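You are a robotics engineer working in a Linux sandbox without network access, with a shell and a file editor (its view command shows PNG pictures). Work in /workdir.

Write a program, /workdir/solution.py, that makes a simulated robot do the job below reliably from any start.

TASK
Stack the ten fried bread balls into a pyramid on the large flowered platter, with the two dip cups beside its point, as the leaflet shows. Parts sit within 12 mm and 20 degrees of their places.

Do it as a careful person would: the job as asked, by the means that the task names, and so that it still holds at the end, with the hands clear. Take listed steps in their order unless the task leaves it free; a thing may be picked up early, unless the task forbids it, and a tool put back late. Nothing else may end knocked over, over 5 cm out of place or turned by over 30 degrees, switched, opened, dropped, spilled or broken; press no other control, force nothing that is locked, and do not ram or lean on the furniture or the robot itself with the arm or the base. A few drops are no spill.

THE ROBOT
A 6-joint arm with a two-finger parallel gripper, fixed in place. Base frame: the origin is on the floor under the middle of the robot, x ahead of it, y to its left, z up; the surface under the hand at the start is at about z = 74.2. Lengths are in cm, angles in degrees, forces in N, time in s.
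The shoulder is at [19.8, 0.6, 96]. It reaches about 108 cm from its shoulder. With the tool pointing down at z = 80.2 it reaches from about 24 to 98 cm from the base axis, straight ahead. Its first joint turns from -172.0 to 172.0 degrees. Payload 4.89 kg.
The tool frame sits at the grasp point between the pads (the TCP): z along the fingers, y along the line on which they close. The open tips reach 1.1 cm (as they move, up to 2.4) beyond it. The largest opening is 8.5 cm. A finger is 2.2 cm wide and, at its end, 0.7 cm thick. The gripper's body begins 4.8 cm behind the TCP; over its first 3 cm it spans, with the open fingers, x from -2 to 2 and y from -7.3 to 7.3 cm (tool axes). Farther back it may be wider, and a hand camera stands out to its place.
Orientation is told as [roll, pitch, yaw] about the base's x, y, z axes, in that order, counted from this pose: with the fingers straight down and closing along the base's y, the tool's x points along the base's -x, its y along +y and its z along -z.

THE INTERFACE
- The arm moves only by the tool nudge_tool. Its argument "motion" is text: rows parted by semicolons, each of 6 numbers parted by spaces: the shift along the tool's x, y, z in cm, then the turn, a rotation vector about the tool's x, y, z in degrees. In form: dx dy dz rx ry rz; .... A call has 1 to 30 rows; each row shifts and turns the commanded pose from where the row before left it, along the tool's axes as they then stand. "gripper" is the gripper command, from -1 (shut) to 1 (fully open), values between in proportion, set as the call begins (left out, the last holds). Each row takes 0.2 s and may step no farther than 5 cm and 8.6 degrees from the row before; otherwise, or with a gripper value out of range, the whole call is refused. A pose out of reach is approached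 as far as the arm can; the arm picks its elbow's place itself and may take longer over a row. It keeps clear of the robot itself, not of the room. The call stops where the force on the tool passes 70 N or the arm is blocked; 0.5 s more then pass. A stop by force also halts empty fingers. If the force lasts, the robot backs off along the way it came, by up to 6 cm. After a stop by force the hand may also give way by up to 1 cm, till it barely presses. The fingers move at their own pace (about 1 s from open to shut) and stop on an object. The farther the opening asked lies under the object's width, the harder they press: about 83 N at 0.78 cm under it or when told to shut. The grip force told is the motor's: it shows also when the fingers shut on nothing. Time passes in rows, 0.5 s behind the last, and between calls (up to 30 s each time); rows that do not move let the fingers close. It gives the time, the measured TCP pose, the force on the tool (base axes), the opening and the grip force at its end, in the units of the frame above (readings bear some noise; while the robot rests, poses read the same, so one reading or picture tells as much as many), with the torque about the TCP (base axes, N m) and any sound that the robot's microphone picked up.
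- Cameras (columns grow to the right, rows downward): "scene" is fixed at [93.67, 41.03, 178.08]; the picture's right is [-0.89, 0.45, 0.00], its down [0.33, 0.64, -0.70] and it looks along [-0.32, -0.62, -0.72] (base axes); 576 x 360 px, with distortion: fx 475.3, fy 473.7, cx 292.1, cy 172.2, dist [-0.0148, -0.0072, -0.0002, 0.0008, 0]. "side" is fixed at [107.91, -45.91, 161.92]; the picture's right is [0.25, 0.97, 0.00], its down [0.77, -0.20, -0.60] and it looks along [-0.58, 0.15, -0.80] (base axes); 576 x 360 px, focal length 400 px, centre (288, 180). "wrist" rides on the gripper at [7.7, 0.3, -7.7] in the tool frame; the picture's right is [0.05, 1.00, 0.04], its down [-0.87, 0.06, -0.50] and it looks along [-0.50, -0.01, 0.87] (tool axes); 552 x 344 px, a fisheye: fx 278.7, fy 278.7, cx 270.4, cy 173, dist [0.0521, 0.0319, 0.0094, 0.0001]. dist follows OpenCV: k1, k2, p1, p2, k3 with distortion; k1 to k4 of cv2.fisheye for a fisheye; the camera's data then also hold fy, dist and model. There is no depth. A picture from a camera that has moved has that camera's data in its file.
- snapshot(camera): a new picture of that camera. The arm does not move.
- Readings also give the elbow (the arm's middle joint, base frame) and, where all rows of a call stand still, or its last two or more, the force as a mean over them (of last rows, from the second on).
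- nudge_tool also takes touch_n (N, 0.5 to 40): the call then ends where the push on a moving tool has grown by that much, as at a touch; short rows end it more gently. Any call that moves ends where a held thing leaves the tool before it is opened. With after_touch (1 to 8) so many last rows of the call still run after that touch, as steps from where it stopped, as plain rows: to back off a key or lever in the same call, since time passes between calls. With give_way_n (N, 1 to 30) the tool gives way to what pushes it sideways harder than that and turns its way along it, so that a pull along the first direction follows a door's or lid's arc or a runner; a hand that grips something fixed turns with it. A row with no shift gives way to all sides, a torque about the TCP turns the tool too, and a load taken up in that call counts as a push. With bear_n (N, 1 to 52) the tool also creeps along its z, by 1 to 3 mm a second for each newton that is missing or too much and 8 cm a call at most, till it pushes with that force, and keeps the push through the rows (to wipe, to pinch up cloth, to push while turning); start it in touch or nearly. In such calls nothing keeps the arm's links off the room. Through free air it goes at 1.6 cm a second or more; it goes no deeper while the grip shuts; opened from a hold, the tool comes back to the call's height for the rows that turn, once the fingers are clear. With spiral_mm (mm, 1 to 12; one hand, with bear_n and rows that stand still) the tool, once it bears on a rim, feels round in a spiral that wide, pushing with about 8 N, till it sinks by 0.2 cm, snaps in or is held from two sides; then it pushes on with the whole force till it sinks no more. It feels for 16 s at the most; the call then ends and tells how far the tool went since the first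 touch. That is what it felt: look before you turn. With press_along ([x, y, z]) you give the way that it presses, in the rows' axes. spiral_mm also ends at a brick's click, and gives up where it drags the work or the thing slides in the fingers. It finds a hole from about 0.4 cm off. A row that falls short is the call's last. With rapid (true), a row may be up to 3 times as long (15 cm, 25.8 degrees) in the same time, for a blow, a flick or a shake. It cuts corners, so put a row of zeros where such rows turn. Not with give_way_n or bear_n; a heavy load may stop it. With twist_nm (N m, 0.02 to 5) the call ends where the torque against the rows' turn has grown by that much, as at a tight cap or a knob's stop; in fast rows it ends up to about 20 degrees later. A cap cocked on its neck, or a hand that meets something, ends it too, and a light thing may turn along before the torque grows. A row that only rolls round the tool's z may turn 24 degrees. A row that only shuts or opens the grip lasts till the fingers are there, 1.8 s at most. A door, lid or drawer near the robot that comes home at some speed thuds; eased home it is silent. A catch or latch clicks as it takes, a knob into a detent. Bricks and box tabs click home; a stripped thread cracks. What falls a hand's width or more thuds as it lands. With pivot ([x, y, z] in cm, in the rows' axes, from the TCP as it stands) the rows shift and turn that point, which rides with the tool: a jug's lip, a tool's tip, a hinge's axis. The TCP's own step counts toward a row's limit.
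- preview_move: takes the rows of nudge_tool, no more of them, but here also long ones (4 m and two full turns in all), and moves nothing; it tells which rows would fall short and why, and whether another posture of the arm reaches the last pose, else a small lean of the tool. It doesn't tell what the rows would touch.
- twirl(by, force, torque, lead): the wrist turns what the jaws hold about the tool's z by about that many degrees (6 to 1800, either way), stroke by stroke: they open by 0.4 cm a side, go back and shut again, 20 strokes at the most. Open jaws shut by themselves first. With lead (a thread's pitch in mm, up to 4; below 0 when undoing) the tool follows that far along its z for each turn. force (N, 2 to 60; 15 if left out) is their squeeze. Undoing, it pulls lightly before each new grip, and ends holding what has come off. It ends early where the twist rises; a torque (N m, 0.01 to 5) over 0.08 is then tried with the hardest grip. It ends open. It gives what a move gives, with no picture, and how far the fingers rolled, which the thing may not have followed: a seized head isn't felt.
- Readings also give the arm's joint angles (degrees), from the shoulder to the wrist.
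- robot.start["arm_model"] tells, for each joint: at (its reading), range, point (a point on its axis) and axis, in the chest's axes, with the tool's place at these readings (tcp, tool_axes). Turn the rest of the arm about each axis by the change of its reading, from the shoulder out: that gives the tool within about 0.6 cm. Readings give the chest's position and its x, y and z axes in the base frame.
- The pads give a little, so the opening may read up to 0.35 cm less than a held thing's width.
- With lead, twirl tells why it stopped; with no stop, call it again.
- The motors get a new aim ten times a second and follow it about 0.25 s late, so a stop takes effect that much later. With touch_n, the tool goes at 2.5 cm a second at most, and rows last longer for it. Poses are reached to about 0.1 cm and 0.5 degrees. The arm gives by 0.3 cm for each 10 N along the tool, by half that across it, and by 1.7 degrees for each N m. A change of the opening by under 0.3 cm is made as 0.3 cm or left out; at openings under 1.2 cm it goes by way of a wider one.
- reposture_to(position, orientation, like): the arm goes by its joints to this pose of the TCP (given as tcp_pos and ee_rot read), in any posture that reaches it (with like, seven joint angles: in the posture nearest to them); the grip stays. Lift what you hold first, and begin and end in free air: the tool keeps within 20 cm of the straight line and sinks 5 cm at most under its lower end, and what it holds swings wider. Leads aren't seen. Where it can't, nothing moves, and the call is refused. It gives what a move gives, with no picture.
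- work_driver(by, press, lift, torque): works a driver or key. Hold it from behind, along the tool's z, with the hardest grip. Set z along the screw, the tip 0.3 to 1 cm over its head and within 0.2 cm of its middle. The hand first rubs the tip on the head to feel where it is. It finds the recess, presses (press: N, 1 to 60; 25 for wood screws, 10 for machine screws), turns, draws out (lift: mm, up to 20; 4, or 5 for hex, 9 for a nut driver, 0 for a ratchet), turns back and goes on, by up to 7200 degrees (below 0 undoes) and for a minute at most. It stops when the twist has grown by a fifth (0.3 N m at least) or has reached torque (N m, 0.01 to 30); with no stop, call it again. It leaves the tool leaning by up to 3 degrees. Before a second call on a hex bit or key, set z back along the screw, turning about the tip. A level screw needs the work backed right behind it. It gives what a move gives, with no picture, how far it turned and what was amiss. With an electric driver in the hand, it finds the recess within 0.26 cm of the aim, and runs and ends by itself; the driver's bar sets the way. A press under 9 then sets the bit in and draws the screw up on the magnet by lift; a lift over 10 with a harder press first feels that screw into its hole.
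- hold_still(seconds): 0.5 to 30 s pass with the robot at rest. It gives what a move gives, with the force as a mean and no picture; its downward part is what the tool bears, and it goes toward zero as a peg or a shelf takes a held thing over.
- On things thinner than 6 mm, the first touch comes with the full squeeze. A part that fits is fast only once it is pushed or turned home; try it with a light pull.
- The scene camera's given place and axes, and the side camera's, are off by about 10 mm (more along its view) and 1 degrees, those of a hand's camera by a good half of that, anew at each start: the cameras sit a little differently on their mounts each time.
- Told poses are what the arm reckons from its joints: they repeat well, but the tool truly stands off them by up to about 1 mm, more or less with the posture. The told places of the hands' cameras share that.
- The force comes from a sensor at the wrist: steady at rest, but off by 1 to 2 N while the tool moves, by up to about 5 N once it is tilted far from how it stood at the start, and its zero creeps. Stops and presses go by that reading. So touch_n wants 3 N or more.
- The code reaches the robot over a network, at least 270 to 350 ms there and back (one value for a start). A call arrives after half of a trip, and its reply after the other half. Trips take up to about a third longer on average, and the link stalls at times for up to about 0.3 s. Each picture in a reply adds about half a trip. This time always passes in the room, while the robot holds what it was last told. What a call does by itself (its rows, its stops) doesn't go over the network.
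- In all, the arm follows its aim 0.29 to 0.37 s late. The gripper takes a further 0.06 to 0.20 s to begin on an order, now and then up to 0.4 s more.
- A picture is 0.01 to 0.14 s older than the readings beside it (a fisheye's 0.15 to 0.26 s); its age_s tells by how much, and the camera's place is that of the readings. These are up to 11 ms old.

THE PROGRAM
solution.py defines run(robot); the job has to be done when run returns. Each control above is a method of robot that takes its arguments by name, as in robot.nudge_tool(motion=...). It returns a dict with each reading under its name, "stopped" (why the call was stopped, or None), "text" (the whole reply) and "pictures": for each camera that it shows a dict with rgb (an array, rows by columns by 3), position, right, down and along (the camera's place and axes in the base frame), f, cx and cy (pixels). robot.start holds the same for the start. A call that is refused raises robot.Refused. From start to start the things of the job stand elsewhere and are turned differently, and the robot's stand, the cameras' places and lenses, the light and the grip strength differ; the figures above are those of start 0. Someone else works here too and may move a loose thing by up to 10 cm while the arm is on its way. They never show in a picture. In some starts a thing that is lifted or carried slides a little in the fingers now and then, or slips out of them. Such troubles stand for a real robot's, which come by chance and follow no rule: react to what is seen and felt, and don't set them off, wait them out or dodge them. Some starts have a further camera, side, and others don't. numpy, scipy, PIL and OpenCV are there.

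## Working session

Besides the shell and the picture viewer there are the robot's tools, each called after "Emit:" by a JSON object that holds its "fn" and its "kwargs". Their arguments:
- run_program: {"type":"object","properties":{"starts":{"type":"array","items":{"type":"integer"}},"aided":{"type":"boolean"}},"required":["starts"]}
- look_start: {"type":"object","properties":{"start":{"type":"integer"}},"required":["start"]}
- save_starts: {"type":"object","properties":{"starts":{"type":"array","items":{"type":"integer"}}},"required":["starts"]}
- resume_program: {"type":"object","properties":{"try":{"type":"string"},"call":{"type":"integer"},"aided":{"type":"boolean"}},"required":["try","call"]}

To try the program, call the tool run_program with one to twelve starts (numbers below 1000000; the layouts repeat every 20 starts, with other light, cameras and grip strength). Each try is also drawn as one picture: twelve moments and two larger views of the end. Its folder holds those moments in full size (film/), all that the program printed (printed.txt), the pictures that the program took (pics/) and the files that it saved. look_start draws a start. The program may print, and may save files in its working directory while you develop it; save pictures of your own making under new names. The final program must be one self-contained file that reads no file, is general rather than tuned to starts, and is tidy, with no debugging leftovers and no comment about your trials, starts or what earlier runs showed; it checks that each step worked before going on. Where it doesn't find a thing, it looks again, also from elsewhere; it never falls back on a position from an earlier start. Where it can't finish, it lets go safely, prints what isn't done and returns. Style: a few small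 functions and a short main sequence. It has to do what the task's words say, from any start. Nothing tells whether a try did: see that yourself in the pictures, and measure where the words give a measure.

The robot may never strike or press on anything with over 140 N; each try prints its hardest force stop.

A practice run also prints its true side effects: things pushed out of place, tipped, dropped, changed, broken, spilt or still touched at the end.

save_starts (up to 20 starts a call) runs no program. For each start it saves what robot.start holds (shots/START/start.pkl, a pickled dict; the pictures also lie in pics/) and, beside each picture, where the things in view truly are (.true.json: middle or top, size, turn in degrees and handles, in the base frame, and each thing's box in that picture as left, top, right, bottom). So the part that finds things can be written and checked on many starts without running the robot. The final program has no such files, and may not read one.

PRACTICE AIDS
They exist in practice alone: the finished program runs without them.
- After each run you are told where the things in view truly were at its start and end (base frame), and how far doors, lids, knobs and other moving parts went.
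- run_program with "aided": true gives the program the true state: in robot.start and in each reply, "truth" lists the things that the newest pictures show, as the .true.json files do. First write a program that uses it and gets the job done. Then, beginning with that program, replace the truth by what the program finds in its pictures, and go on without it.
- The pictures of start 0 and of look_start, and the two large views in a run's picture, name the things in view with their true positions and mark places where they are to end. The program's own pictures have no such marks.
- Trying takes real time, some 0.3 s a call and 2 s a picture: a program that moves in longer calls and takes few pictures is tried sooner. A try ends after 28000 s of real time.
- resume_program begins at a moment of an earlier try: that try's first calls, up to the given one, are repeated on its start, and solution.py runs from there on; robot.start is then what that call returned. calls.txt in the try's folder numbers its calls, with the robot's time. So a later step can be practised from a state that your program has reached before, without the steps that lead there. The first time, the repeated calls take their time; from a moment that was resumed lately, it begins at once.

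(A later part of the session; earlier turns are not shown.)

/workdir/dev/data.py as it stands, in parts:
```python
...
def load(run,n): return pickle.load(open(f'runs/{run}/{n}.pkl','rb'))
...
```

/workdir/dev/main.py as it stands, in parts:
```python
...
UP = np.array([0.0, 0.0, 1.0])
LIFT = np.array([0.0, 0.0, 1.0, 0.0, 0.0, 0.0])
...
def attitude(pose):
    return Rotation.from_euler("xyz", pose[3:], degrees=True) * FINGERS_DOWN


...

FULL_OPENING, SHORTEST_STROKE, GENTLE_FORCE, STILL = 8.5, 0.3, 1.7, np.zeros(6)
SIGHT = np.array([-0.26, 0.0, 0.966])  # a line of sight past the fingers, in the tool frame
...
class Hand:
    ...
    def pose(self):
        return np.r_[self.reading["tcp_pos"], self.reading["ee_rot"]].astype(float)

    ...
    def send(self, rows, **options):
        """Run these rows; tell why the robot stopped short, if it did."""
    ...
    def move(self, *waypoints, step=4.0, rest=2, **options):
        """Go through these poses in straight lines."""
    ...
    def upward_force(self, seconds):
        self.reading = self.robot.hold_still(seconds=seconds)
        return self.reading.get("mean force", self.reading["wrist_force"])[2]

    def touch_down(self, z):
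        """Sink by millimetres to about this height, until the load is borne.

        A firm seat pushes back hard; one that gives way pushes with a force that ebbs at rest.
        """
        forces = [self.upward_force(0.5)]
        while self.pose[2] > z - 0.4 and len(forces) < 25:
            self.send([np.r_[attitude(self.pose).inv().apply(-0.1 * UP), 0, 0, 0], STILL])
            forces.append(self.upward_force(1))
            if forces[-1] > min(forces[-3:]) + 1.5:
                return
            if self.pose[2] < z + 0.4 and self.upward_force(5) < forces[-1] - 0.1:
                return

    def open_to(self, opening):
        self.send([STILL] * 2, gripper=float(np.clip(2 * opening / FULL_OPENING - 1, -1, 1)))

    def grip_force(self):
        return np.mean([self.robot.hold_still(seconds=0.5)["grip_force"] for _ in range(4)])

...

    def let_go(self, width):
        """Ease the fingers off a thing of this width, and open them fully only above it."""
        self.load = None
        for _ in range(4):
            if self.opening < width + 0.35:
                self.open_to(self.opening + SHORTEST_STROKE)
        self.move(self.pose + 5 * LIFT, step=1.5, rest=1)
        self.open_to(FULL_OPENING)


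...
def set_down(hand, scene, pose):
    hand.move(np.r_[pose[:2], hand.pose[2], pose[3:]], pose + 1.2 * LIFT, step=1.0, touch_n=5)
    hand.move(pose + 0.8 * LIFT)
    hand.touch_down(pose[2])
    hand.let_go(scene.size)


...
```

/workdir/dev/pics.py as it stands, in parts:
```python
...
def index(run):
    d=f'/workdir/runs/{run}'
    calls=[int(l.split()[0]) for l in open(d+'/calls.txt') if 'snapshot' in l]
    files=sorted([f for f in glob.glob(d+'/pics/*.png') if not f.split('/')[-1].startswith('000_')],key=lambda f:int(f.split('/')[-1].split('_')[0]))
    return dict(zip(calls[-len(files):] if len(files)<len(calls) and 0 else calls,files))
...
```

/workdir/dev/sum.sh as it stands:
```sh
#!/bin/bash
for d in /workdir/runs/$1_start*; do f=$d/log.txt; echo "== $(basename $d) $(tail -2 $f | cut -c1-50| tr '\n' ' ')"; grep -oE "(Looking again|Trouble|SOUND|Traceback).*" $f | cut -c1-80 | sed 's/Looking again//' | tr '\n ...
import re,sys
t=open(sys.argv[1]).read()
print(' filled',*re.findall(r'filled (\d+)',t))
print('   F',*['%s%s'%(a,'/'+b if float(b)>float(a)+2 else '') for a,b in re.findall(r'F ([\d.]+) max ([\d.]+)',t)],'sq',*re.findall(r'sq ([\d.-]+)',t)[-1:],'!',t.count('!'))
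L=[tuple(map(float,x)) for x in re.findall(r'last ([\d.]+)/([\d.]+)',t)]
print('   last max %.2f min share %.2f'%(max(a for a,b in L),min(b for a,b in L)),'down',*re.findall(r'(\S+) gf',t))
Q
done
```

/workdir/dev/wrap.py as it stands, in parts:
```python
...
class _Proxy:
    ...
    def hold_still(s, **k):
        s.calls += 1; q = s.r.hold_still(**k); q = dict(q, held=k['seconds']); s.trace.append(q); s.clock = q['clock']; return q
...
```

```bash
cd /workdir
grep -h '!' runs/027*/log.txt | cut -c1-70; python3 - <<'P'
import re,glob,numpy as np
for f in sorted(glob.glob('/workdir/runs/027*/log.txt')):
    t=open(f).read()
    e=np.array([(float(a),float(c)) for a,b,c in re.findall(r' (-?[\d.]+):(-?[\d.]+)\((-?[\d.]+)\)',t)])
    free=e[e[:,0]>.25,1]; rises=[]
    for l in re.findall(r'down call \d+ (.*) gf',t):
        v=[(float(a),float(b)) for a,b in re.findall(r'(-?[\d.]+):(-?[\d.]+)',l)]
        F=[0]+[b for a,b in v[:-1] if a>.25]; rises+=[F[i]-min(F[max(i-2,0):i+1]) for i in range(1,len(F))]
    print(f[14:25],'ebb n %d sd %.3f min %.2f'%(len(free),free.std(),free.min()),'max rise %.1f'%max(rises))
P
grep -o 'down.*' runs/010_start42/log.txt | awk '{print $5,$NF}' | tr '\n' ';'; grep 'down' runs/027_start65/log.txt | sed -n 6p;  grep 'down' runs/027_start71/log.txt | sed -n '12,16p'
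```

```text
   grip 0.10 0.77! 0.51 -0.05 -0.05 -0.05 F 17.1 max 17.3 sq 0.34 pose
   grip 0.06 -0.09! -0.09 F 16.3 max 16.6 sq 0.21 pose [ 31.21 -33.13 
   grip 0.10 -0.02! -0.02 F 24.2 max 24.4 sq 0.20 pose [ 31.53 -37.89 
   grip 0.03 -0.04 -0.01! F 18.9 max 40.7 sq 0.29 pose [ 53.12 -18.78 
027_start44 ebb n 18 sd 0.015 min -0.04 max rise 1.4
027_start46 ebb n 16 sd 0.028 min -0.04 max rise 0.7
027_start48 ebb n 16 sd 0.034 min -0.08 max rise 1.4
027_start49 ebb n 22 sd 0.042 min -0.05 max rise 0.8
027_start65 ebb n 15 sd 0.011 min -0.02 max rise 1.1
027_start67 ebb n 19 sd 0.025 min -0.09 max rise 0.6
027_start71 ebb n 23 sd 0.027 min -0.06 max rise 0.5
027_start76 ebb n 14 sd 0.018 min -0.04 max rise 0.9
0.24:1.4 2.2;0.09:3.1 1.9;0.09:1.1 2.7;0.18:3.2 7.1;0.10:2.9 2.4;0.13:2.9 2.9;0.13:1.4 3.2;0.13:-0.2 2.3;0.16:-0.0 3.2;0.22:1.5 3.0;0.14:0.0 1.9;0.04:1.2 32.5;0.10:3.3 32.8;   down call 290  0.64:0.2 0.64:0.1 0.50:0.2 0.41:-0.1 0.37:2.6 gf 2.0
   down call 664  0.68:-0.1 0.68:-0.1 0.53:-0.2 0.41:-0.3 0.31:-0.2(0.00) 0.20:-0.1(-0.03) 0.08:-0.2(-0.03) -0.02:-0.3(-0.04) -0.02:-0.4(0.03) -0.13:0.4(-0.07) -0.23:1.4 gf 2.2
   down call 708  0.69:0.3 0.57:-0.3 0.47:-0.6 0.38:-0.3(0.06) 0.38:-0.2(-0.01) 0.25:0.4(-0.01) 0.14:1.7 gf 1.3
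   down call 757  0.70:-0.1 0.60:-0.4 0.46:0.0 0.36:0.1(-0.06) 0.23:-0.2(-0.02) 0.14:-0.0(-0.09) 0.14:-0.1(0.00) 0.02:1.0(-0.20) gf 1.0
   down call 807  0.71:0.0 0.59:0.2 0.47:0.2 0.37:0.3(-0.01) 0.37:0.2(-0.01) 0.22:0.1(0.01) 0.13:0.2(-0.05) 0.01:0.1(0.00) -0.04:2.2 gf 2.4
   down call 858  0.66:-0.3 0.59:-0.7 0.59:-0.7 0.45:-0.6 0.34:-0.3(0.01) 0.24:-0.6(0.00) 0.13:-0.5(0.01) 0.01:-0.3(-0.02) -0.11:0.3(-0.15) gf 1.8
```

```bash
cd /workdir/dev; cat > ed.py <<'P'
s=open('/workdir/dev/main.py').read()
def rep(a,b,n=1):
    global s
    assert s.count(a)==n,(s.count(a),a)
    s=s.replace(a,b)
def between(a,b,new):
    global s
    i=s.index(a); j=s.index(b,i) if b else len(s)
    s=s[:i]+new+s[j:]
def save(): open('/workdir/dev/main.py','w').write(s)
P
python3 - <<'P'
from ed import *
rep('8.5, 0.3, 1.7, np.zeros(6)','8.5, 0.3, 3.0, np.zeros(6)')
between('        forces = [self.upward_force(0.5)]','    def open_to','''        forces = [self.upward_force(0.5)]
        for _ in range(20):
            self.send([np.r_[attitude(self.pose).inv().apply(-0.1 * UP), 0, 0, 0], STILL])
            forces.append(self.upward_force(1.5))
            height = self.pose[2] - z
            if height < -0.4 or forces[-1] - min(forces[-3:]) > 1.3 + 2 * max(height, 0):
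                return
            if height < 0.3 and forces[-1] - self.upward_force(5) > 0.12:
                return

''')
between('    def grip_force','    def let_go','''    def stroke(self, way):
        """Open (1) or close (-1) by the shortest stroke, to which a shorter order is rounded up."""
        self.open_to(self.opening + way * (SHORTEST_STROKE - 0.03))

    def grip_force(self):
        return np.mean([self.robot.hold_still(seconds=0.5)["grip_force"] for _ in range(3)])

    def close_on(self, width, squeeze):
        """Close in the shortest strokes, as a longer one strikes hard, and give the grip force."""
        strokes = int(squeeze / SHORTEST_STROKE + 1.6)
        self.open_to(width - squeeze + strokes * SHORTEST_STROKE)
        for _ in range(strokes):
            if self.opening > width - squeeze + 0.2:
                self.stroke(-1)
        return self.grip_force()

    def grip_gently(self, width):
        """Take a soft thing, learning the squeeze that holds it far short of denting it."""
        squeeze = self.squeeze
        for _ in range(4):
            force = self.close_on(width, squeeze)
            squeeze = np.clip(squeeze + 0.05 * (GENTLE_FORCE - force), 0.18, 0.8)
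            if force > 0.7 * GENTLE_FORCE:
                self.squeeze = min(squeeze, self.squeeze + 0.08)
                break
        return force > 0.4 * GENTLE_FORCE

    def grip_firmly(self, width):
        for squeeze in (-0.15, 0.2, 0.5):
            self.open_to(width - squeeze)
        return self.grip_force() > 8

    def holds(self):
        if self.load and self.grip_force() < 0.4:
            self.load = None
        return self.load is not None

''')
rep('self.open_to(self.opening + SHORTEST_STROKE)','self.stroke(1)')
rep('''pose + 1.2 * LIFT, step=1.0, touch_n=5)
    hand.move(pose + 0.8 * LIFT)''','''pose + 1.0 * LIFT, step=1.0, touch_n=5)
    hand.move(pose + 0.55 * LIFT, step=0.2)''')
save()
P
cat > drop.py <<'P'


# ======== dev: let the ball fall part way along some carries
_move, _carries = Hand.move, [0]
def _dropping(self, *w, **k):
    if k.get('step') == 2.2 and self.load.kind == 'ball':
        _carries[0] += 1
        share = {2: .38, 6: .45, 11: .55}.get(_carries[0])
        if share:
            n = int(share * len(w)); _move(self, *w[:n], **k); print('   DROP at', self.pose[:3])
            return _move(self, *w[n:], gripper=float(2 * (self.opening + .9) / 8.5 - 1), **k)
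    return _move(self, *w, **k)
Hand.move = _dropping
P
python3 -c "import main"; cat main.py wrap.py drop.py > ../solution.py
```

```text
(no output)
```

Emit:
{"fn": "run_program", "kwargs": {"starts": [44,49,42,60,63,77,78,75]}}

```text
start 44: the program ran to its end; ended at 5376 s after 2572 calls; force stops 1, the hardest at 73 N; side effects: none; picture: runs/029_start44/film.png
truly, at the start (base frame, cm): fried bread ball middle [37.9, -44.2, 76.3], turned 83.0 degrees; fried bread ball middle [70.4, 12.8, 76.3], turned -130.0 degrees; fried bread ball middle [46.5, -43.0, 76.3], turned 60.0 degrees; fried bread ball middle [79.1, 14.5, 76.3], turned 69.0 degrees; fried bread ball middle [47.3, -36.8, 76.3], turned 38.0 degrees; fried bread ball middle [76.3, 22.8, 76.3], turned 50.0 degrees; fried bread ball middle [41.5, -32.0, 76.3], turned 140.0 degrees; fried bread ball middle [69.4, 21.2, 76.3], turned -136.0 degrees; fried bread ball middle [35.1, -38.1, 76.3], turned 108.0 degrees; fried bread ball middle [64.9, 15.8, 76.3], turned -93.0 degrees; tomato sauce cup middle [51.3, 11.0, 75.3], turned -134.0 degrees; mint chutney cup middle [27.1, -27.2, 75.3], turned -121.0 degrees; steel draining plate middle [72.0, 18.2, 74.4], turned 50.0 degrees
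truly, at the end (base frame, cm): fried bread ball middle [56.8, -11.3, 80.3], turned 79.0 degrees; fried bread ball middle [57.7, -18.9, 76.7], turned 93.0 degrees; fried bread ball middle [70.3, -61.6, 76.0], turned 150.0 degrees; fried bread ball middle [64.5, -11.1, 76.6], turned -71.0 degrees; fried bread ball middle [60.9, -14.9, 76.4], turned -72.0 degrees; fried bread ball middle [58.2, -15.9, 80.1], turned 35.0 degrees; fried bread ball middle [54.6, -9.2, 76.6], turned 2.0 degrees; fried bread ball middle [59.3, -10.3, 76.4], turned -59.0 degrees; fried bread ball middle [55.5, -14.1, 76.5], turned 99.0 degrees; fried bread ball middle [61.4, -12.1, 80.1], turned -58.0 degrees; tomato sauce cup middle [51.3, 11.0, 75.3], turned -134.0 degrees; mint chutney cup middle [27.1, -27.2, 75.3], turned -121.0 degrees; platter leaflet middle [75.5, -34.2, 89.0], turned -100.0 degrees; large flowered platter middle [57.0, -11.5, 74.6], turned -131.0 degrees; steel draining plate middle [43.1, -39.8, 74.4], turned 40.0 degrees

start 49: the program ran to its end; ended at 1544 s after 788 calls; force stops 0; side effects: none; picture: runs/029_start49/film.png
truly, at the start (base frame, cm): fried bread ball middle [32.8, -66.7, 77.2], turned 2.0 degrees; fried bread ball middle [83.5, -25.1, 77.2], turned -39.0 degrees; fried bread ball middle [43.4, -68.1, 77.2], turned -111.0 degrees; fried bread ball middle [93.4, -21.0, 77.2], turned -20.0 degrees; fried bread ball middle [41.5, -59.4, 77.2], turned 117.0 degrees; fried bread ball middle [90.5, -13.7, 77.2], turned -57.0 degrees; fried bread ball middle [38.1, -54.7, 77.2], turned -96.0 degrees; fried bread ball middle [84.5, -13.6, 77.2], turned 162.0 degrees; fried bread ball middle [28.6, -60.9, 77.2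], turned -143.0 degrees; fried bread ball middle [77.3, -17.7, 77.2], turned 58.0 degrees; tomato sauce cup middle [30.8, -37.0, 76.1], turned 106.0 degrees; mint chutney cup middle [72.8, -9.3, 76.1], turned 141.0 degrees; steel draining plate middle [86.4, -18.9, 75.4], turned 32.0 degrees
truly, at the end (base frame, cm): fried bread ball middle [57.0, -44.6, 77.3], turned -90.0 degrees; fried bread ball middle [58.0, -42.0, 80.6], turned -123.0 degrees; fried bread ball middle [65.0, -40.3, 77.3], turned -80.0 degrees; fried bread ball middle [58.1, -37.3, 80.8], turned -43.0 degrees; fried bread ball middle [56.8, -39.5, 77.3], turned 148.0 degrees; fried bread ball middle [62.3, -40.1, 80.6], turned -124.0 degrees; fried bread ball middle [60.7, -42.4, 77.3], turned -124.0 degrees; fried bread ball middle [57.2, -35.0, 77.3], turned 134.0 degrees; fried bread ball middle [61.1, -37.8, 77.4], turned 58.0 degrees; fried bread ball middle [74.5, -25.2, 76.7], turned 170.0 degrees; tomato sauce cup middle [30.8, -37.0, 76.1], turned 106.0 degrees; mint chutney cup middle [72.8, -9.3, 76.1], turned 141.0 degrees; large flowered platter middle [58.5, -37.8, 75.5], turned -155.0 degrees; platter leaflet middle [84.4, -53.3, 87.1], turned -154.0 degrees; steel draining plate middle [36.8, -62.0, 75.4], turned 35.0 degrees

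start 42: the program ran to its end; ended at 1240 s after 644 calls; force stops 0; side effects: none; picture: runs/029_start42/film.png
truly, at the start (base frame, cm): fried bread ball middle [15.0, -61.5, 77.1], turned 31.0 degrees; fried bread ball middle [70.4, -31.6, 77.1], turned 20.0 degrees; fried bread ball middle [27.0, -62.6, 77.1], turned -23.0 degrees; fried bread ball middle [77.6, -29.4, 77.1], turned -161.0 degrees; fried bread ball middle [30.0, -56.1, 77.1], turned -36.0 degrees; fried bread ball middle [75.4, -22.7, 77.1], turned 15.0 degrees; fried bread ball middle [23.0, -52.0, 77.1], turned 141.0 degrees; fried bread ball middle [69.1, -17.8, 77.1], turned 176.0 degrees; fried bread ball middle [17.6, -54.5, 77.1], turned -150.0 degrees; fried bread ball middle [65.8, -26.6, 77.1], turned 101.0 degrees; tomato sauce cup middle [56.4, -15.9, 76.1], turned 178.0 degrees; mint chutney cup middle [20.3, -35.0, 76.1], turned 37.0 degrees; steel draining plate middle [21.7, -57.6, 75.2], turned 31.0 degrees; large flowered platter middle [45.6, -42.0, 75.5], turned -150.0 degrees
truly, at the end (base frame, cm): fried bread ball middle [43.9, -48.8, 77.2], turned -40.0 degrees; fried bread ball middle [49.5, -43.9, 80.8], turned 67.0 degrees; fried bread ball middle [45.4, -46.4, 80.7], turned -95.0 degrees; fried bread ball middle [46.6, -43.9, 84.2], turned -172.0 degrees; fried bread ball middle [43.9, -44.0, 77.2], turned 23.0 degrees; fried bread ball middle [45.5, -41.6, 80.6], turned -60.0 degrees; fried bread ball middle [48.2, -46.3, 77.2], turned 97.0 degrees; fried bread ball middle [43.9, -39.1, 77.2], turned 162.0 degrees; fried bread ball middle [48.4, -41.4, 77.2], turned 123.0 degrees; fried bread ball middle [52.5, -44.0, 77.4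], turned 178.0 degrees; tomato sauce cup middle [48.0, -33.7, 76.6], turned 114.0 degrees; mint chutney cup middle [37.3, -40.1, 76.6], turned 73.0 degrees; large flowered platter middle [45.7, -41.9, 75.5], turned -149.0 degrees; platter leaflet middle [70.0, -61.4, 88.8], turned -151.0 degrees; steel draining plate middle [21.7, -57.6, 75.2], turned 31.0 degrees

start 60: the program ran to its end; ended at 1286 s after 649 calls; force stops 0; side effects: none; picture: runs/029_start60/film.png
truly, at the start (base frame, cm): fried bread ball middle [21.6, -69.4, 76.7], turned -47.0 degrees; fried bread ball middle [79.8, -28.5, 76.7], turned -14.0 degrees; fried bread ball middle [31.1, -70.2, 76.7], turned -89.0 degrees; fried bread ball middle [84.8, -22.7, 76.7], turned -7.0 degrees; fried bread ball middle [35.8, -61.9, 76.7], turned 168.0 degrees; fried bread ball middle [79.0, -14.2, 76.7], turned -71.0 degrees; fried bread ball middle [29.8, -57.8, 76.7], turned -63.0 degrees; fried bread ball middle [70.1, -18.8, 76.7], turned 21.0 degrees; fried bread ball middle [24.2, -62.3, 76.7], turned -80.0 degrees; fried bread ball middle [71.5, -27.0, 76.7], turned 34.0 degrees; tomato sauce cup middle [58.6, -16.9, 75.6], turned 107.0 degrees; mint chutney cup middle [24.1, -44.0, 75.6], turned 115.0 degrees; large flowered platter middle [50.2, -43.3, 75.1], turned 163.0 degrees
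truly, at the end (base frame, cm): fried bread ball middle [51.3, -40.2, 76.7], turned -107.0 degrees; fried bread ball middle [49.7, -45.5, 83.5], turned -68.0 degrees; fried bread ball middle [51.5, -47.7, 80.2], turned -95.0 degrees; fried bread ball middle [50.5, -42.7, 80.2], turned -66.0 degrees; fried bread ball middle [44.4, -46.7, 76.7], turned -136.0 degrees; fried bread ball middle [47.0, -45.9, 80.1], turned -14.0 degrees; fried bread ball middle [48.8, -48.1, 76.7], turned -141.0 degrees; fried bread ball middle [47.9, -43.3, 76.7], turned 18.0 degrees; fried bread ball middle [52.4, -44.8, 76.9], turned 25.0 degrees; fried bread ball middle [53.9, -49.8, 76.7], turned 161.0 degrees; tomato sauce cup middle [57.9, -39.7, 76.1], turned -6.0 degrees; mint chutney cup middle [46.4, -36.1, 76.1], turned 103.0 degrees; large flowered platter middle [50.3, -43.4, 75.1], turned 163.0 degrees; platter leaflet middle [71.9, -64.9, 87.4], turned -154.0 degrees; steel draining plate middle [29.4, -64.9, 74.9], turned 24.0 degrees

start 63: the program ran to its end; ended at 1378 s after 700 calls; force stops 0; side effects: none; picture: runs/029_start63/film.png
truly, at the start (base frame, cm): fried bread ball middle [12.2, -57.4, 75.8], turned -59.0 degrees; fried bread ball middle [74.0, -22.2, 75.8], turned 161.0 degrees; fried bread ball middle [24.1, -59.2, 75.8], turned -10.0 degrees; fried bread ball middle [83.2, -20.4, 75.8], turned 162.0 degrees; fried bread ball middle [27.6, -51.5, 75.8], turned 134.0 degrees; fried bread ball middle [83.6, -12.8, 75.8], turned -14.0 degrees; fried bread ball middle [21.6, -45.8, 75.8], turned 159.0 degrees; fried bread ball middle [76.1, -13.5, 75.8], turned -108.0 degrees; fried bread ball middle [14.1, -47.8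, 75.8], turned -166.0 degrees; fried bread ball middle [69.9, -17.2, 75.8], turned 9.0 degrees; tomato sauce cup middle [35.5, -21.9, 74.7], turned 148.0 degrees; mint chutney cup middle [58.1, -8.3, 74.7], turned 107.0 degrees; steel draining plate middle [77.4, -17.8, 73.7], turned 29.0 degrees; large flowered platter middle [50.0, -35.9, 74.1], turned -114.0 degrees
truly, at the end (base frame, cm): fried bread ball middle [49.8, -38.7, 75.9], turned 15.0 degrees; fried bread ball middle [54.6, -35.2, 79.8], turned -121.0 degrees; fried bread ball middle [46.8, -34.4, 75.9], turned 24.0 degrees; fried bread ball middle [52.3, -36.8, 83.6], turned 180.0 degrees; fried bread ball middle [51.8, -33.9, 75.9], turned 90.0 degrees; fried bread ball middle [49.7, -35.8, 79.5], turned -139.0 degrees; fried bread ball middle [54.9, -38.1, 75.9], turned 175.0 degrees; fried bread ball middle [52.5, -39.8, 79.8], turned -152.0 degrees; fried bread ball middle [52.9, -42.8, 75.9], turned 139.0 degrees; fried bread ball middle [56.9, -33.4, 75.9], turned 71.0 degrees; tomato sauce cup middle [46.9, -27.3, 75.3], turned 114.0 degrees; mint chutney cup middle [41.5, -39.4, 75.3], turned 173.0 degrees; large flowered platter middle [50.0, -35.9, 74.1], turned -114.0 degrees; platter leaflet middle [67.3, -59.8, 87.0], turned -143.0 degrees

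start 77: the program ran to its end; ended at 1512 s after 761 calls; force stops 0; side effects: none; picture: runs/029_start77/film.png
truly, at the start (base frame, cm): fried bread ball middle [40.8, -47.2, 76.5], turned 119.0 degrees; fried bread ball middle [88.8, -3.8, 76.5], turned 164.0 degrees; fried bread ball middle [48.8, -46.0, 76.5], turned -172.0 degrees; fried bread ball middle [96.5, 1.6, 76.5], turned 48.0 degrees; fried bread ball middle [49.4, -37.3, 76.5], turned 155.0 degrees; fried bread ball middle [90.7, 12.5, 76.5], turned -4.0 degrees; fried bread ball middle [42.7, -34.1, 76.5], turned 110.0 degrees; fried bread ball middle [83.2, 10.6, 76.5], turned 70.0 degrees; fried bread ball middle [34.5, -39.0, 76.5], turned -33.0 degrees; fried bread ball middle [82.4, -1.9, 76.5], turned -102.0 degrees; tomato sauce cup middle [31.9, -28.8, 75.4], turned 125.0 degrees; mint chutney cup middle [65.9, 15.8, 75.4], turned -99.0 degrees; steel draining plate middle [42.7, -42.1, 74.7], turned 44.0 degrees
truly, at the end (base frame, cm): fried bread ball middle [65.0, -22.0, 76.5], turned 45.0 degrees; fried bread ball middle [67.0, -15.1, 79.8], turned -151.0 degrees; fried bread ball middle [69.3, -13.6, 76.5], turned -97.0 degrees; fried bread ball middle [64.6, -16.5, 83.0], turned 31.0 degrees; fried bread ball middle [62.3, -18.0, 76.5], turned -157.0 degrees; fried bread ball middle [62.3, -15.3, 79.7], turned -65.0 degrees; fried bread ball middle [64.8, -13.5, 76.5], turned 139.0 degrees; fried bread ball middle [64.8, -19.2, 79.7], turned -1.0 degrees; fried bread ball middle [67.1, -17.7, 76.5], turned -47.0 degrees; fried bread ball middle [59.8, -14.0, 76.5], turned -116.0 degrees; tomato sauce cup middle [60.7, -7.8, 75.9], turned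 32.0 degrees; mint chutney cup middle [55.0, -18.0, 75.9], turned -62.0 degrees; large flowered platter middle [62.8, -15.5, 74.9], turned -118.0 degrees; platter leaflet middle [79.4, -38.7, 86.6], turned -129.0 degrees; steel draining plate middle [88.8, 4.1, 74.7], turned 59.0 degrees

start 78: the program ran to its end; ended at 1329 s after 646 calls; force stops 0; side effects: none; picture: runs/029_start78/film.png
truly, at the start (base frame, cm): fried bread ball middle [21.1, -65.9, 75.7], turned 170.0 degrees; fried bread ball middle [80.9, -25.0, 75.7], turned 156.0 degrees; fried bread ball middle [33.6, -65.9, 75.7], turned 130.0 degrees; fried bread ball middle [86.9, -25.5, 75.7], turned 36.0 degrees; fried bread ball middle [31.3, -58.8, 75.7], turned -165.0 degrees; fried bread ball middle [90.5, -16.5, 75.7], turned 62.0 degrees; fried bread ball middle [28.0, -51.7, 75.7], turned 60.0 degrees; fried bread ball middle [83.9, -16.3, 75.7], turned 61.0 degrees; fried bread ball middle [21.5, -59.0, 75.7], turned 39.0 degrees; fried bread ball middle [77.6, -18.6, 75.7], turned -128.0 degrees; tomato sauce cup middle [51.6, -13.8, 74.7], turned 22.0 degrees; mint chutney cup middle [24.5, -33.4, 74.7], turned 114.0 degrees; steel draining plate middle [27.1, -60.1, 73.8], turned 39.0 degrees; large flowered platter middle [52.6, -35.2, 74.0], turned -134.0 degrees
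truly, at the end (base frame, cm): fried bread ball middle [52.6, -42.7, 75.8], turned 103.0 degrees; fried bread ball middle [53.3, -39.6, 79.1], turned 89.0 degrees; fried bread ball middle [60.3, -35.2, 75.8], turned -169.0 degrees; fried bread ball middle [52.2, -34.9, 79.2], turned 104.0 degrees; fried bread ball middle [50.8, -37.7, 75.8], turned -113.0 degrees; fried bread ball middle [54.3, -37.1, 82.8], turned 54.0 degrees; fried bread ball middle [56.5, -39.1, 75.8], turned 51.0 degrees; fried bread ball middle [57.0, -36.1, 79.2], turned 113.0 degrees; fried bread ball middle [54.8, -34.0, 75.8], turned -57.0 degrees; fried bread ball middle [49.9, -32.9, 75.8], turned -146.0 degrees; tomato sauce cup middle [52.4, -26.7, 75.2], turned -35.0 degrees; mint chutney cup middle [43.8, -35.8, 75.2], turned 158.0 degrees; large flowered platter middle [52.5, -35.4, 74.0], turned -134.0 degrees; platter leaflet middle [75.2, -59.2, 85.8], turned -146.0 degrees

start 75: the program ran to its end; ended at 1399 s after 725 calls; force stops 0; side effects: none; picture: runs/029_start75/film.png
truly, at the start (base frame, cm): fried bread ball middle [38.1, -46.7, 77.0], turned -8.0 degrees; fried bread ball middle [89.4, -2.2, 77.0], turned 23.0 degrees; fried bread ball middle [44.8, -41.2, 77.0], turned -42.0 degrees; fried bread ball middle [93.7, 3.3, 77.0], turned 133.0 degrees; fried bread ball middle [43.9, -35.2, 77.0], turned -71.0 degrees; fried bread ball middle [88.7, 11.3, 77.0], turned 117.0 degrees; fried bread ball middle [34.4, -33.8, 77.0], turned -120.0 degrees; fried bread ball middle [81.3, 6.5, 77.0], turned 32.0 degrees; fried bread ball middle [32.7, -40.7, 77.0], turned 133.0 degrees; fried bread ball middle [82.4, 0.2, 77.0], turned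 -3.0 degrees; tomato sauce cup middle [63.4, 13.7, 76.0], turned 161.0 degrees; mint chutney cup middle [39.4, -17.3, 76.0], turned 120.0 degrees; steel draining plate middle [38.4, -40.6, 75.0], turned 64.0 degrees; large flowered platter middle [62.5, -19.3, 75.4], turned -142.0 degrees
truly, at the end (base frame, cm): fried bread ball middle [62.0, -26.5, 77.2], turned 77.0 degrees; fried bread ball middle [62.1, -19.2, 80.7], turned 136.0 degrees; fried bread ball middle [70.0, -20.4, 77.4], turned 49.0 degrees; fried bread ball middle [63.9, -21.1, 84.8], turned 98.0 degrees; fried bread ball middle [61.1, -21.5, 77.2], turned -15.0 degrees; fried bread ball middle [66.9, -20.8, 81.0], turned 147.0 degrees; fried bread ball middle [65.8, -23.3, 77.2], turned -122.0 degrees; fried bread ball middle [60.4, -16.7, 77.2], turned 17.0 degrees; fried bread ball middle [65.1, -18.4, 77.3], turned -179.0 degrees; fried bread ball middle [62.9, -23.7, 80.9], turned 85.0 degrees; tomato sauce cup middle [63.8, -10.4, 76.5], turned 78.0 degrees; mint chutney cup middle [53.5, -18.5, 76.5], turned 138.0 degrees; large flowered platter middle [62.5, -19.3, 75.4], turned -142.0 degrees; platter leaflet middle [85.3, -43.5, 88.1], turned -128.0 degrees; steel draining plate middle [38.4, -40.6, 75.0], turned 64.0 degrees
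```

```bash
cd /workdir && ls && ls dev && bash dev/sum.sh 029 | cut -c1-220 | head -80
```

```text
dev
pics
runs
shots
solution.py
start0
aided_build.py
base.py
cam.py
chk.py
data.py
drop.py
ed.py
lay.py
leaf_rect.png
lg.sh
main.py
main_v1.py
mounts.pkl
o.txt
pics.py
plat.py
sheet.py
sheet_scene0.png
sheet_scene1.png
sheet_side0.png
sheet_side1.png
sheet_wrist0.png
sheet_wrist1.png
sum.sh
t1.py
t2.py
t3.py
t4.py
t5.py
t6.py
vis.py
wrap.py
x1.py
x2.py
z.jpg
z.png
== 029_start42 The pyramid and both cups are in place. END calls 644 cpu 38 
: the ball has slid in the fingers;: the ball has slid in the fingers;: the ball has slid in the fingers; filled 0 1 1 2 3 4 4 5 6 7 8 8 9 10 11 12
   F 4.0 2.5 3.0 3.4 4.3 2.8 5.7 3.0 3.9 2.7 2.9 2.8 2.1 26.2/38.7 32.4 sq 0.33 ! 2
   last max 0.37 min share 0.62 down 0.14:2.1 0.24:2.7 0.19:1.8 0.17:3.1 0.64:3.1 0.10:3.0 0.09:1.1(-0.38) 0.28:0.6(-0.19) 0.29:1.8(-0.70) 0.17:0.1(-0.28) 0.09:3.5 0.01:3.9
== 029_start44 Not done. Not in place: ball, red cup, green cup END calls 2572 cpu 94 
: the ball has slid in the fingers;: the ball has slid in the fingers;: the ball has slid in the fingers;: the ball has slid in the fingers;: stopped in row 5: the held thing left the tool; the commanded pos;: stopped in
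   F 2.2 2.2 2.9 2.6 2.3 3.5 2.9 2.3 3.6 2.4 3.9 3.1 3.1 2.2 3.3 3.7 3.9 2.5 2.7 2.7 3.5 3.0 3.8 3.0 3.0 3.1 2.5 3.6 2.3 3.1 4.3 3.4 3.4 3.5 2.4 2.6 2.4 3.0 3.7 3.2 2.8 2.3 3.4 3.5 3.4 2.9 3.4 3.3 3.6 2.7 sq 0.49 ! 0
   last max 0.41 min share 0.72 down 0.08:2.3 -0.51:0.9 0.08:2.0 0.09:2.2 0.13:2.0 0.10:1.4 0.07:0.3(-0.13) 0.16:0.3(-0.18) -0.09:1.8(-0.15) 0.24:0.2(-0.20) -0.01:0.7(-0.15) -0.42:0.7 -0.45:-0.2 -0.05:1.8 -0.26:2.6 0.17:
== 029_start49 Not done. Not in place: ball, red cup, green cup END calls 788 cpu 63 
: the ball has slid in the fingers;: the ball has slid in the fingers;: the ball has slid in the fingers;: no ball is to be seen;: no ball is to be seen;: no ball is to be seen;: no ball is to be seen;: no ball is to be 
   F 2.3 2.3 2.8 2.3 2.2 2.6 3.4 3.1 2.6 3.0 3.2 3.7 2.2 sq 0.48 ! 0
   last max 0.21 min share 0.68 down 0.10:2.6 0.17:2.2 0.11:2.8 0.15:3.0 0.19:2.9 0.27:-0.6(-0.13) 0.08:0.9(-0.17) -0.27:2.1 -0.18:1.7 0.12:2.2 0.14:0.9(-0.30)
== 029_start60 The pyramid and both cups are in place. END calls 649 cpu 23 
: the ball has slid in the fingers;: the ball has slid in the fingers;: the ball has slid in the fingers; filled 0 1 1 2 3 4 4 5 6 7 8 8 9 10 11 12
   F 2.4 2.5 2.8 3.3 2.4 3.5/5.7 3.2 2.5 2.6 3.2 2.4 3.9 3.2 16.5/25.8 16.6/25.7 sq 0.41 ! 1
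   last max 0.18 min share 0.83 down 0.06:3.0 0.05:2.9 0.11:3.2 0.11:1.8 0.20:3.0 0.22:2.6 -0.01:1.3(-0.24) 0.23:0.1(-0.13) 0.28:1.5(-0.31) 0.20:0.5(-0.21) -0.01:3.2 0.09:3.1
== 029_start63 The pyramid and both cups are in place. END calls 700 cpu 32 
: the ball has slid in the fingers;: the ball has slid in the fingers;: the ball has slid in the fingers; filled 0 1 1 2 3 4 4 5 6 7 8 8 9 10 11 12
   F 2.3 2.4 2.6 3.5/6.6 3.6/6.2 3.5 2.8 3.5 9.8/18.9 4.2/8.0 4.0/6.3 1.6 2.3/5.4 15.1 15.5 sq 0.61 ! 16
   last max 0.39 min share 0.78 down 0.12:3.3 0.23:3.5 0.13:3.1 0.24:3.2 0.06:2.1 0.55:2.7 0.18:0.8(-0.22) 0.04:1.1(-0.42) 0.16:0.7(-0.14) 0.10:0.4(-0.21) 0.07:3.3 0.08:3.3
== 029_start75 The pyramid and both cups are in place. END calls 725 cpu 36 
: the ball has slid in the fingers;: the ball has slid in the fingers;: the ball has slid in the fingers;: the red cup has moved; filled 0 1 1 2 3 4 4 5 6 7 8 8 9 10 10 11 12
   F 2.2 2.7 2.2 3.5 2.7 4.0 3.2 2.9 3.0 3.6 3.5 2.6 3.5 22.1 20.9 sq 0.60 ! 17
   last max 0.21 min share 0.72 down 0.17:2.2 0.56:2.8 0.20:3.1 0.20:2.9 0.22:3.0 0.21:2.4 0.18:0.8(-0.16) 0.29:1.1(-0.33) 0.23:0.7(-0.13) 0.19:0.3(-0.18) 0.02:2.4 0.08:3.3
== 029_start77 The pyramid and both cups are in place. END calls 761 cpu 31 
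: the ball has slid in the fingers;: the ball has slid in the fingers;: the ball has slid in the fingers;: no red cup is to be seen;: no red cup is to be seen; filled 0 1 1 2 3 4 4 5 6 7 8 8 9 9 10 10 10 11 12
   F 2.4 2.3 2.9 2.5 2.9 2.1 2.9 2.3 2.5 2.2 3.6 3.3 3.7 2.5 20.2/46.2 20.5 sq 0.48 ! 0
   last max 0.35 min share 0.80 down -0.00:3.2 0.58:2.9 0.11:2.8 0.11:3.7 0.50:4.5 0.07:3.4 0.04:0.2(-0.20) 0.02:0.7(-0.23) 0.29:0.5(-0.29) 0.09:3.3 -0.28:-0.1(-0.22) 0.02:1.4 0.14:3.0
== 029_start78 The pyramid and both cups are in place. END calls 646 cpu 28 
: the ball has slid in the fingers;: the ball has slid in the fingers;: the ball has slid in the fingers; filled 0 1 1 2 3 4 4 5 6 7 8 8 9 10 11 12
   F 4.8 2.6 3.6 3.8 2.9 3.8 4.9 3.0 4.1 3.6 3.9 4.2 3.7 27.5 29.3 sq 0.18 ! 1
   last max 0.36 min share 0.83 down 0.10:3.3 0.56:2.8 0.15:3.2 0.14:2.9 0.59:3.1 0.11:3.2 -0.18:1.5(-0.12) -0.06:1.0(-0.17) 0.20:0.7(-0.13) -0.24:0.8(-0.19) 0.10:2.7 0.10:2.9
```

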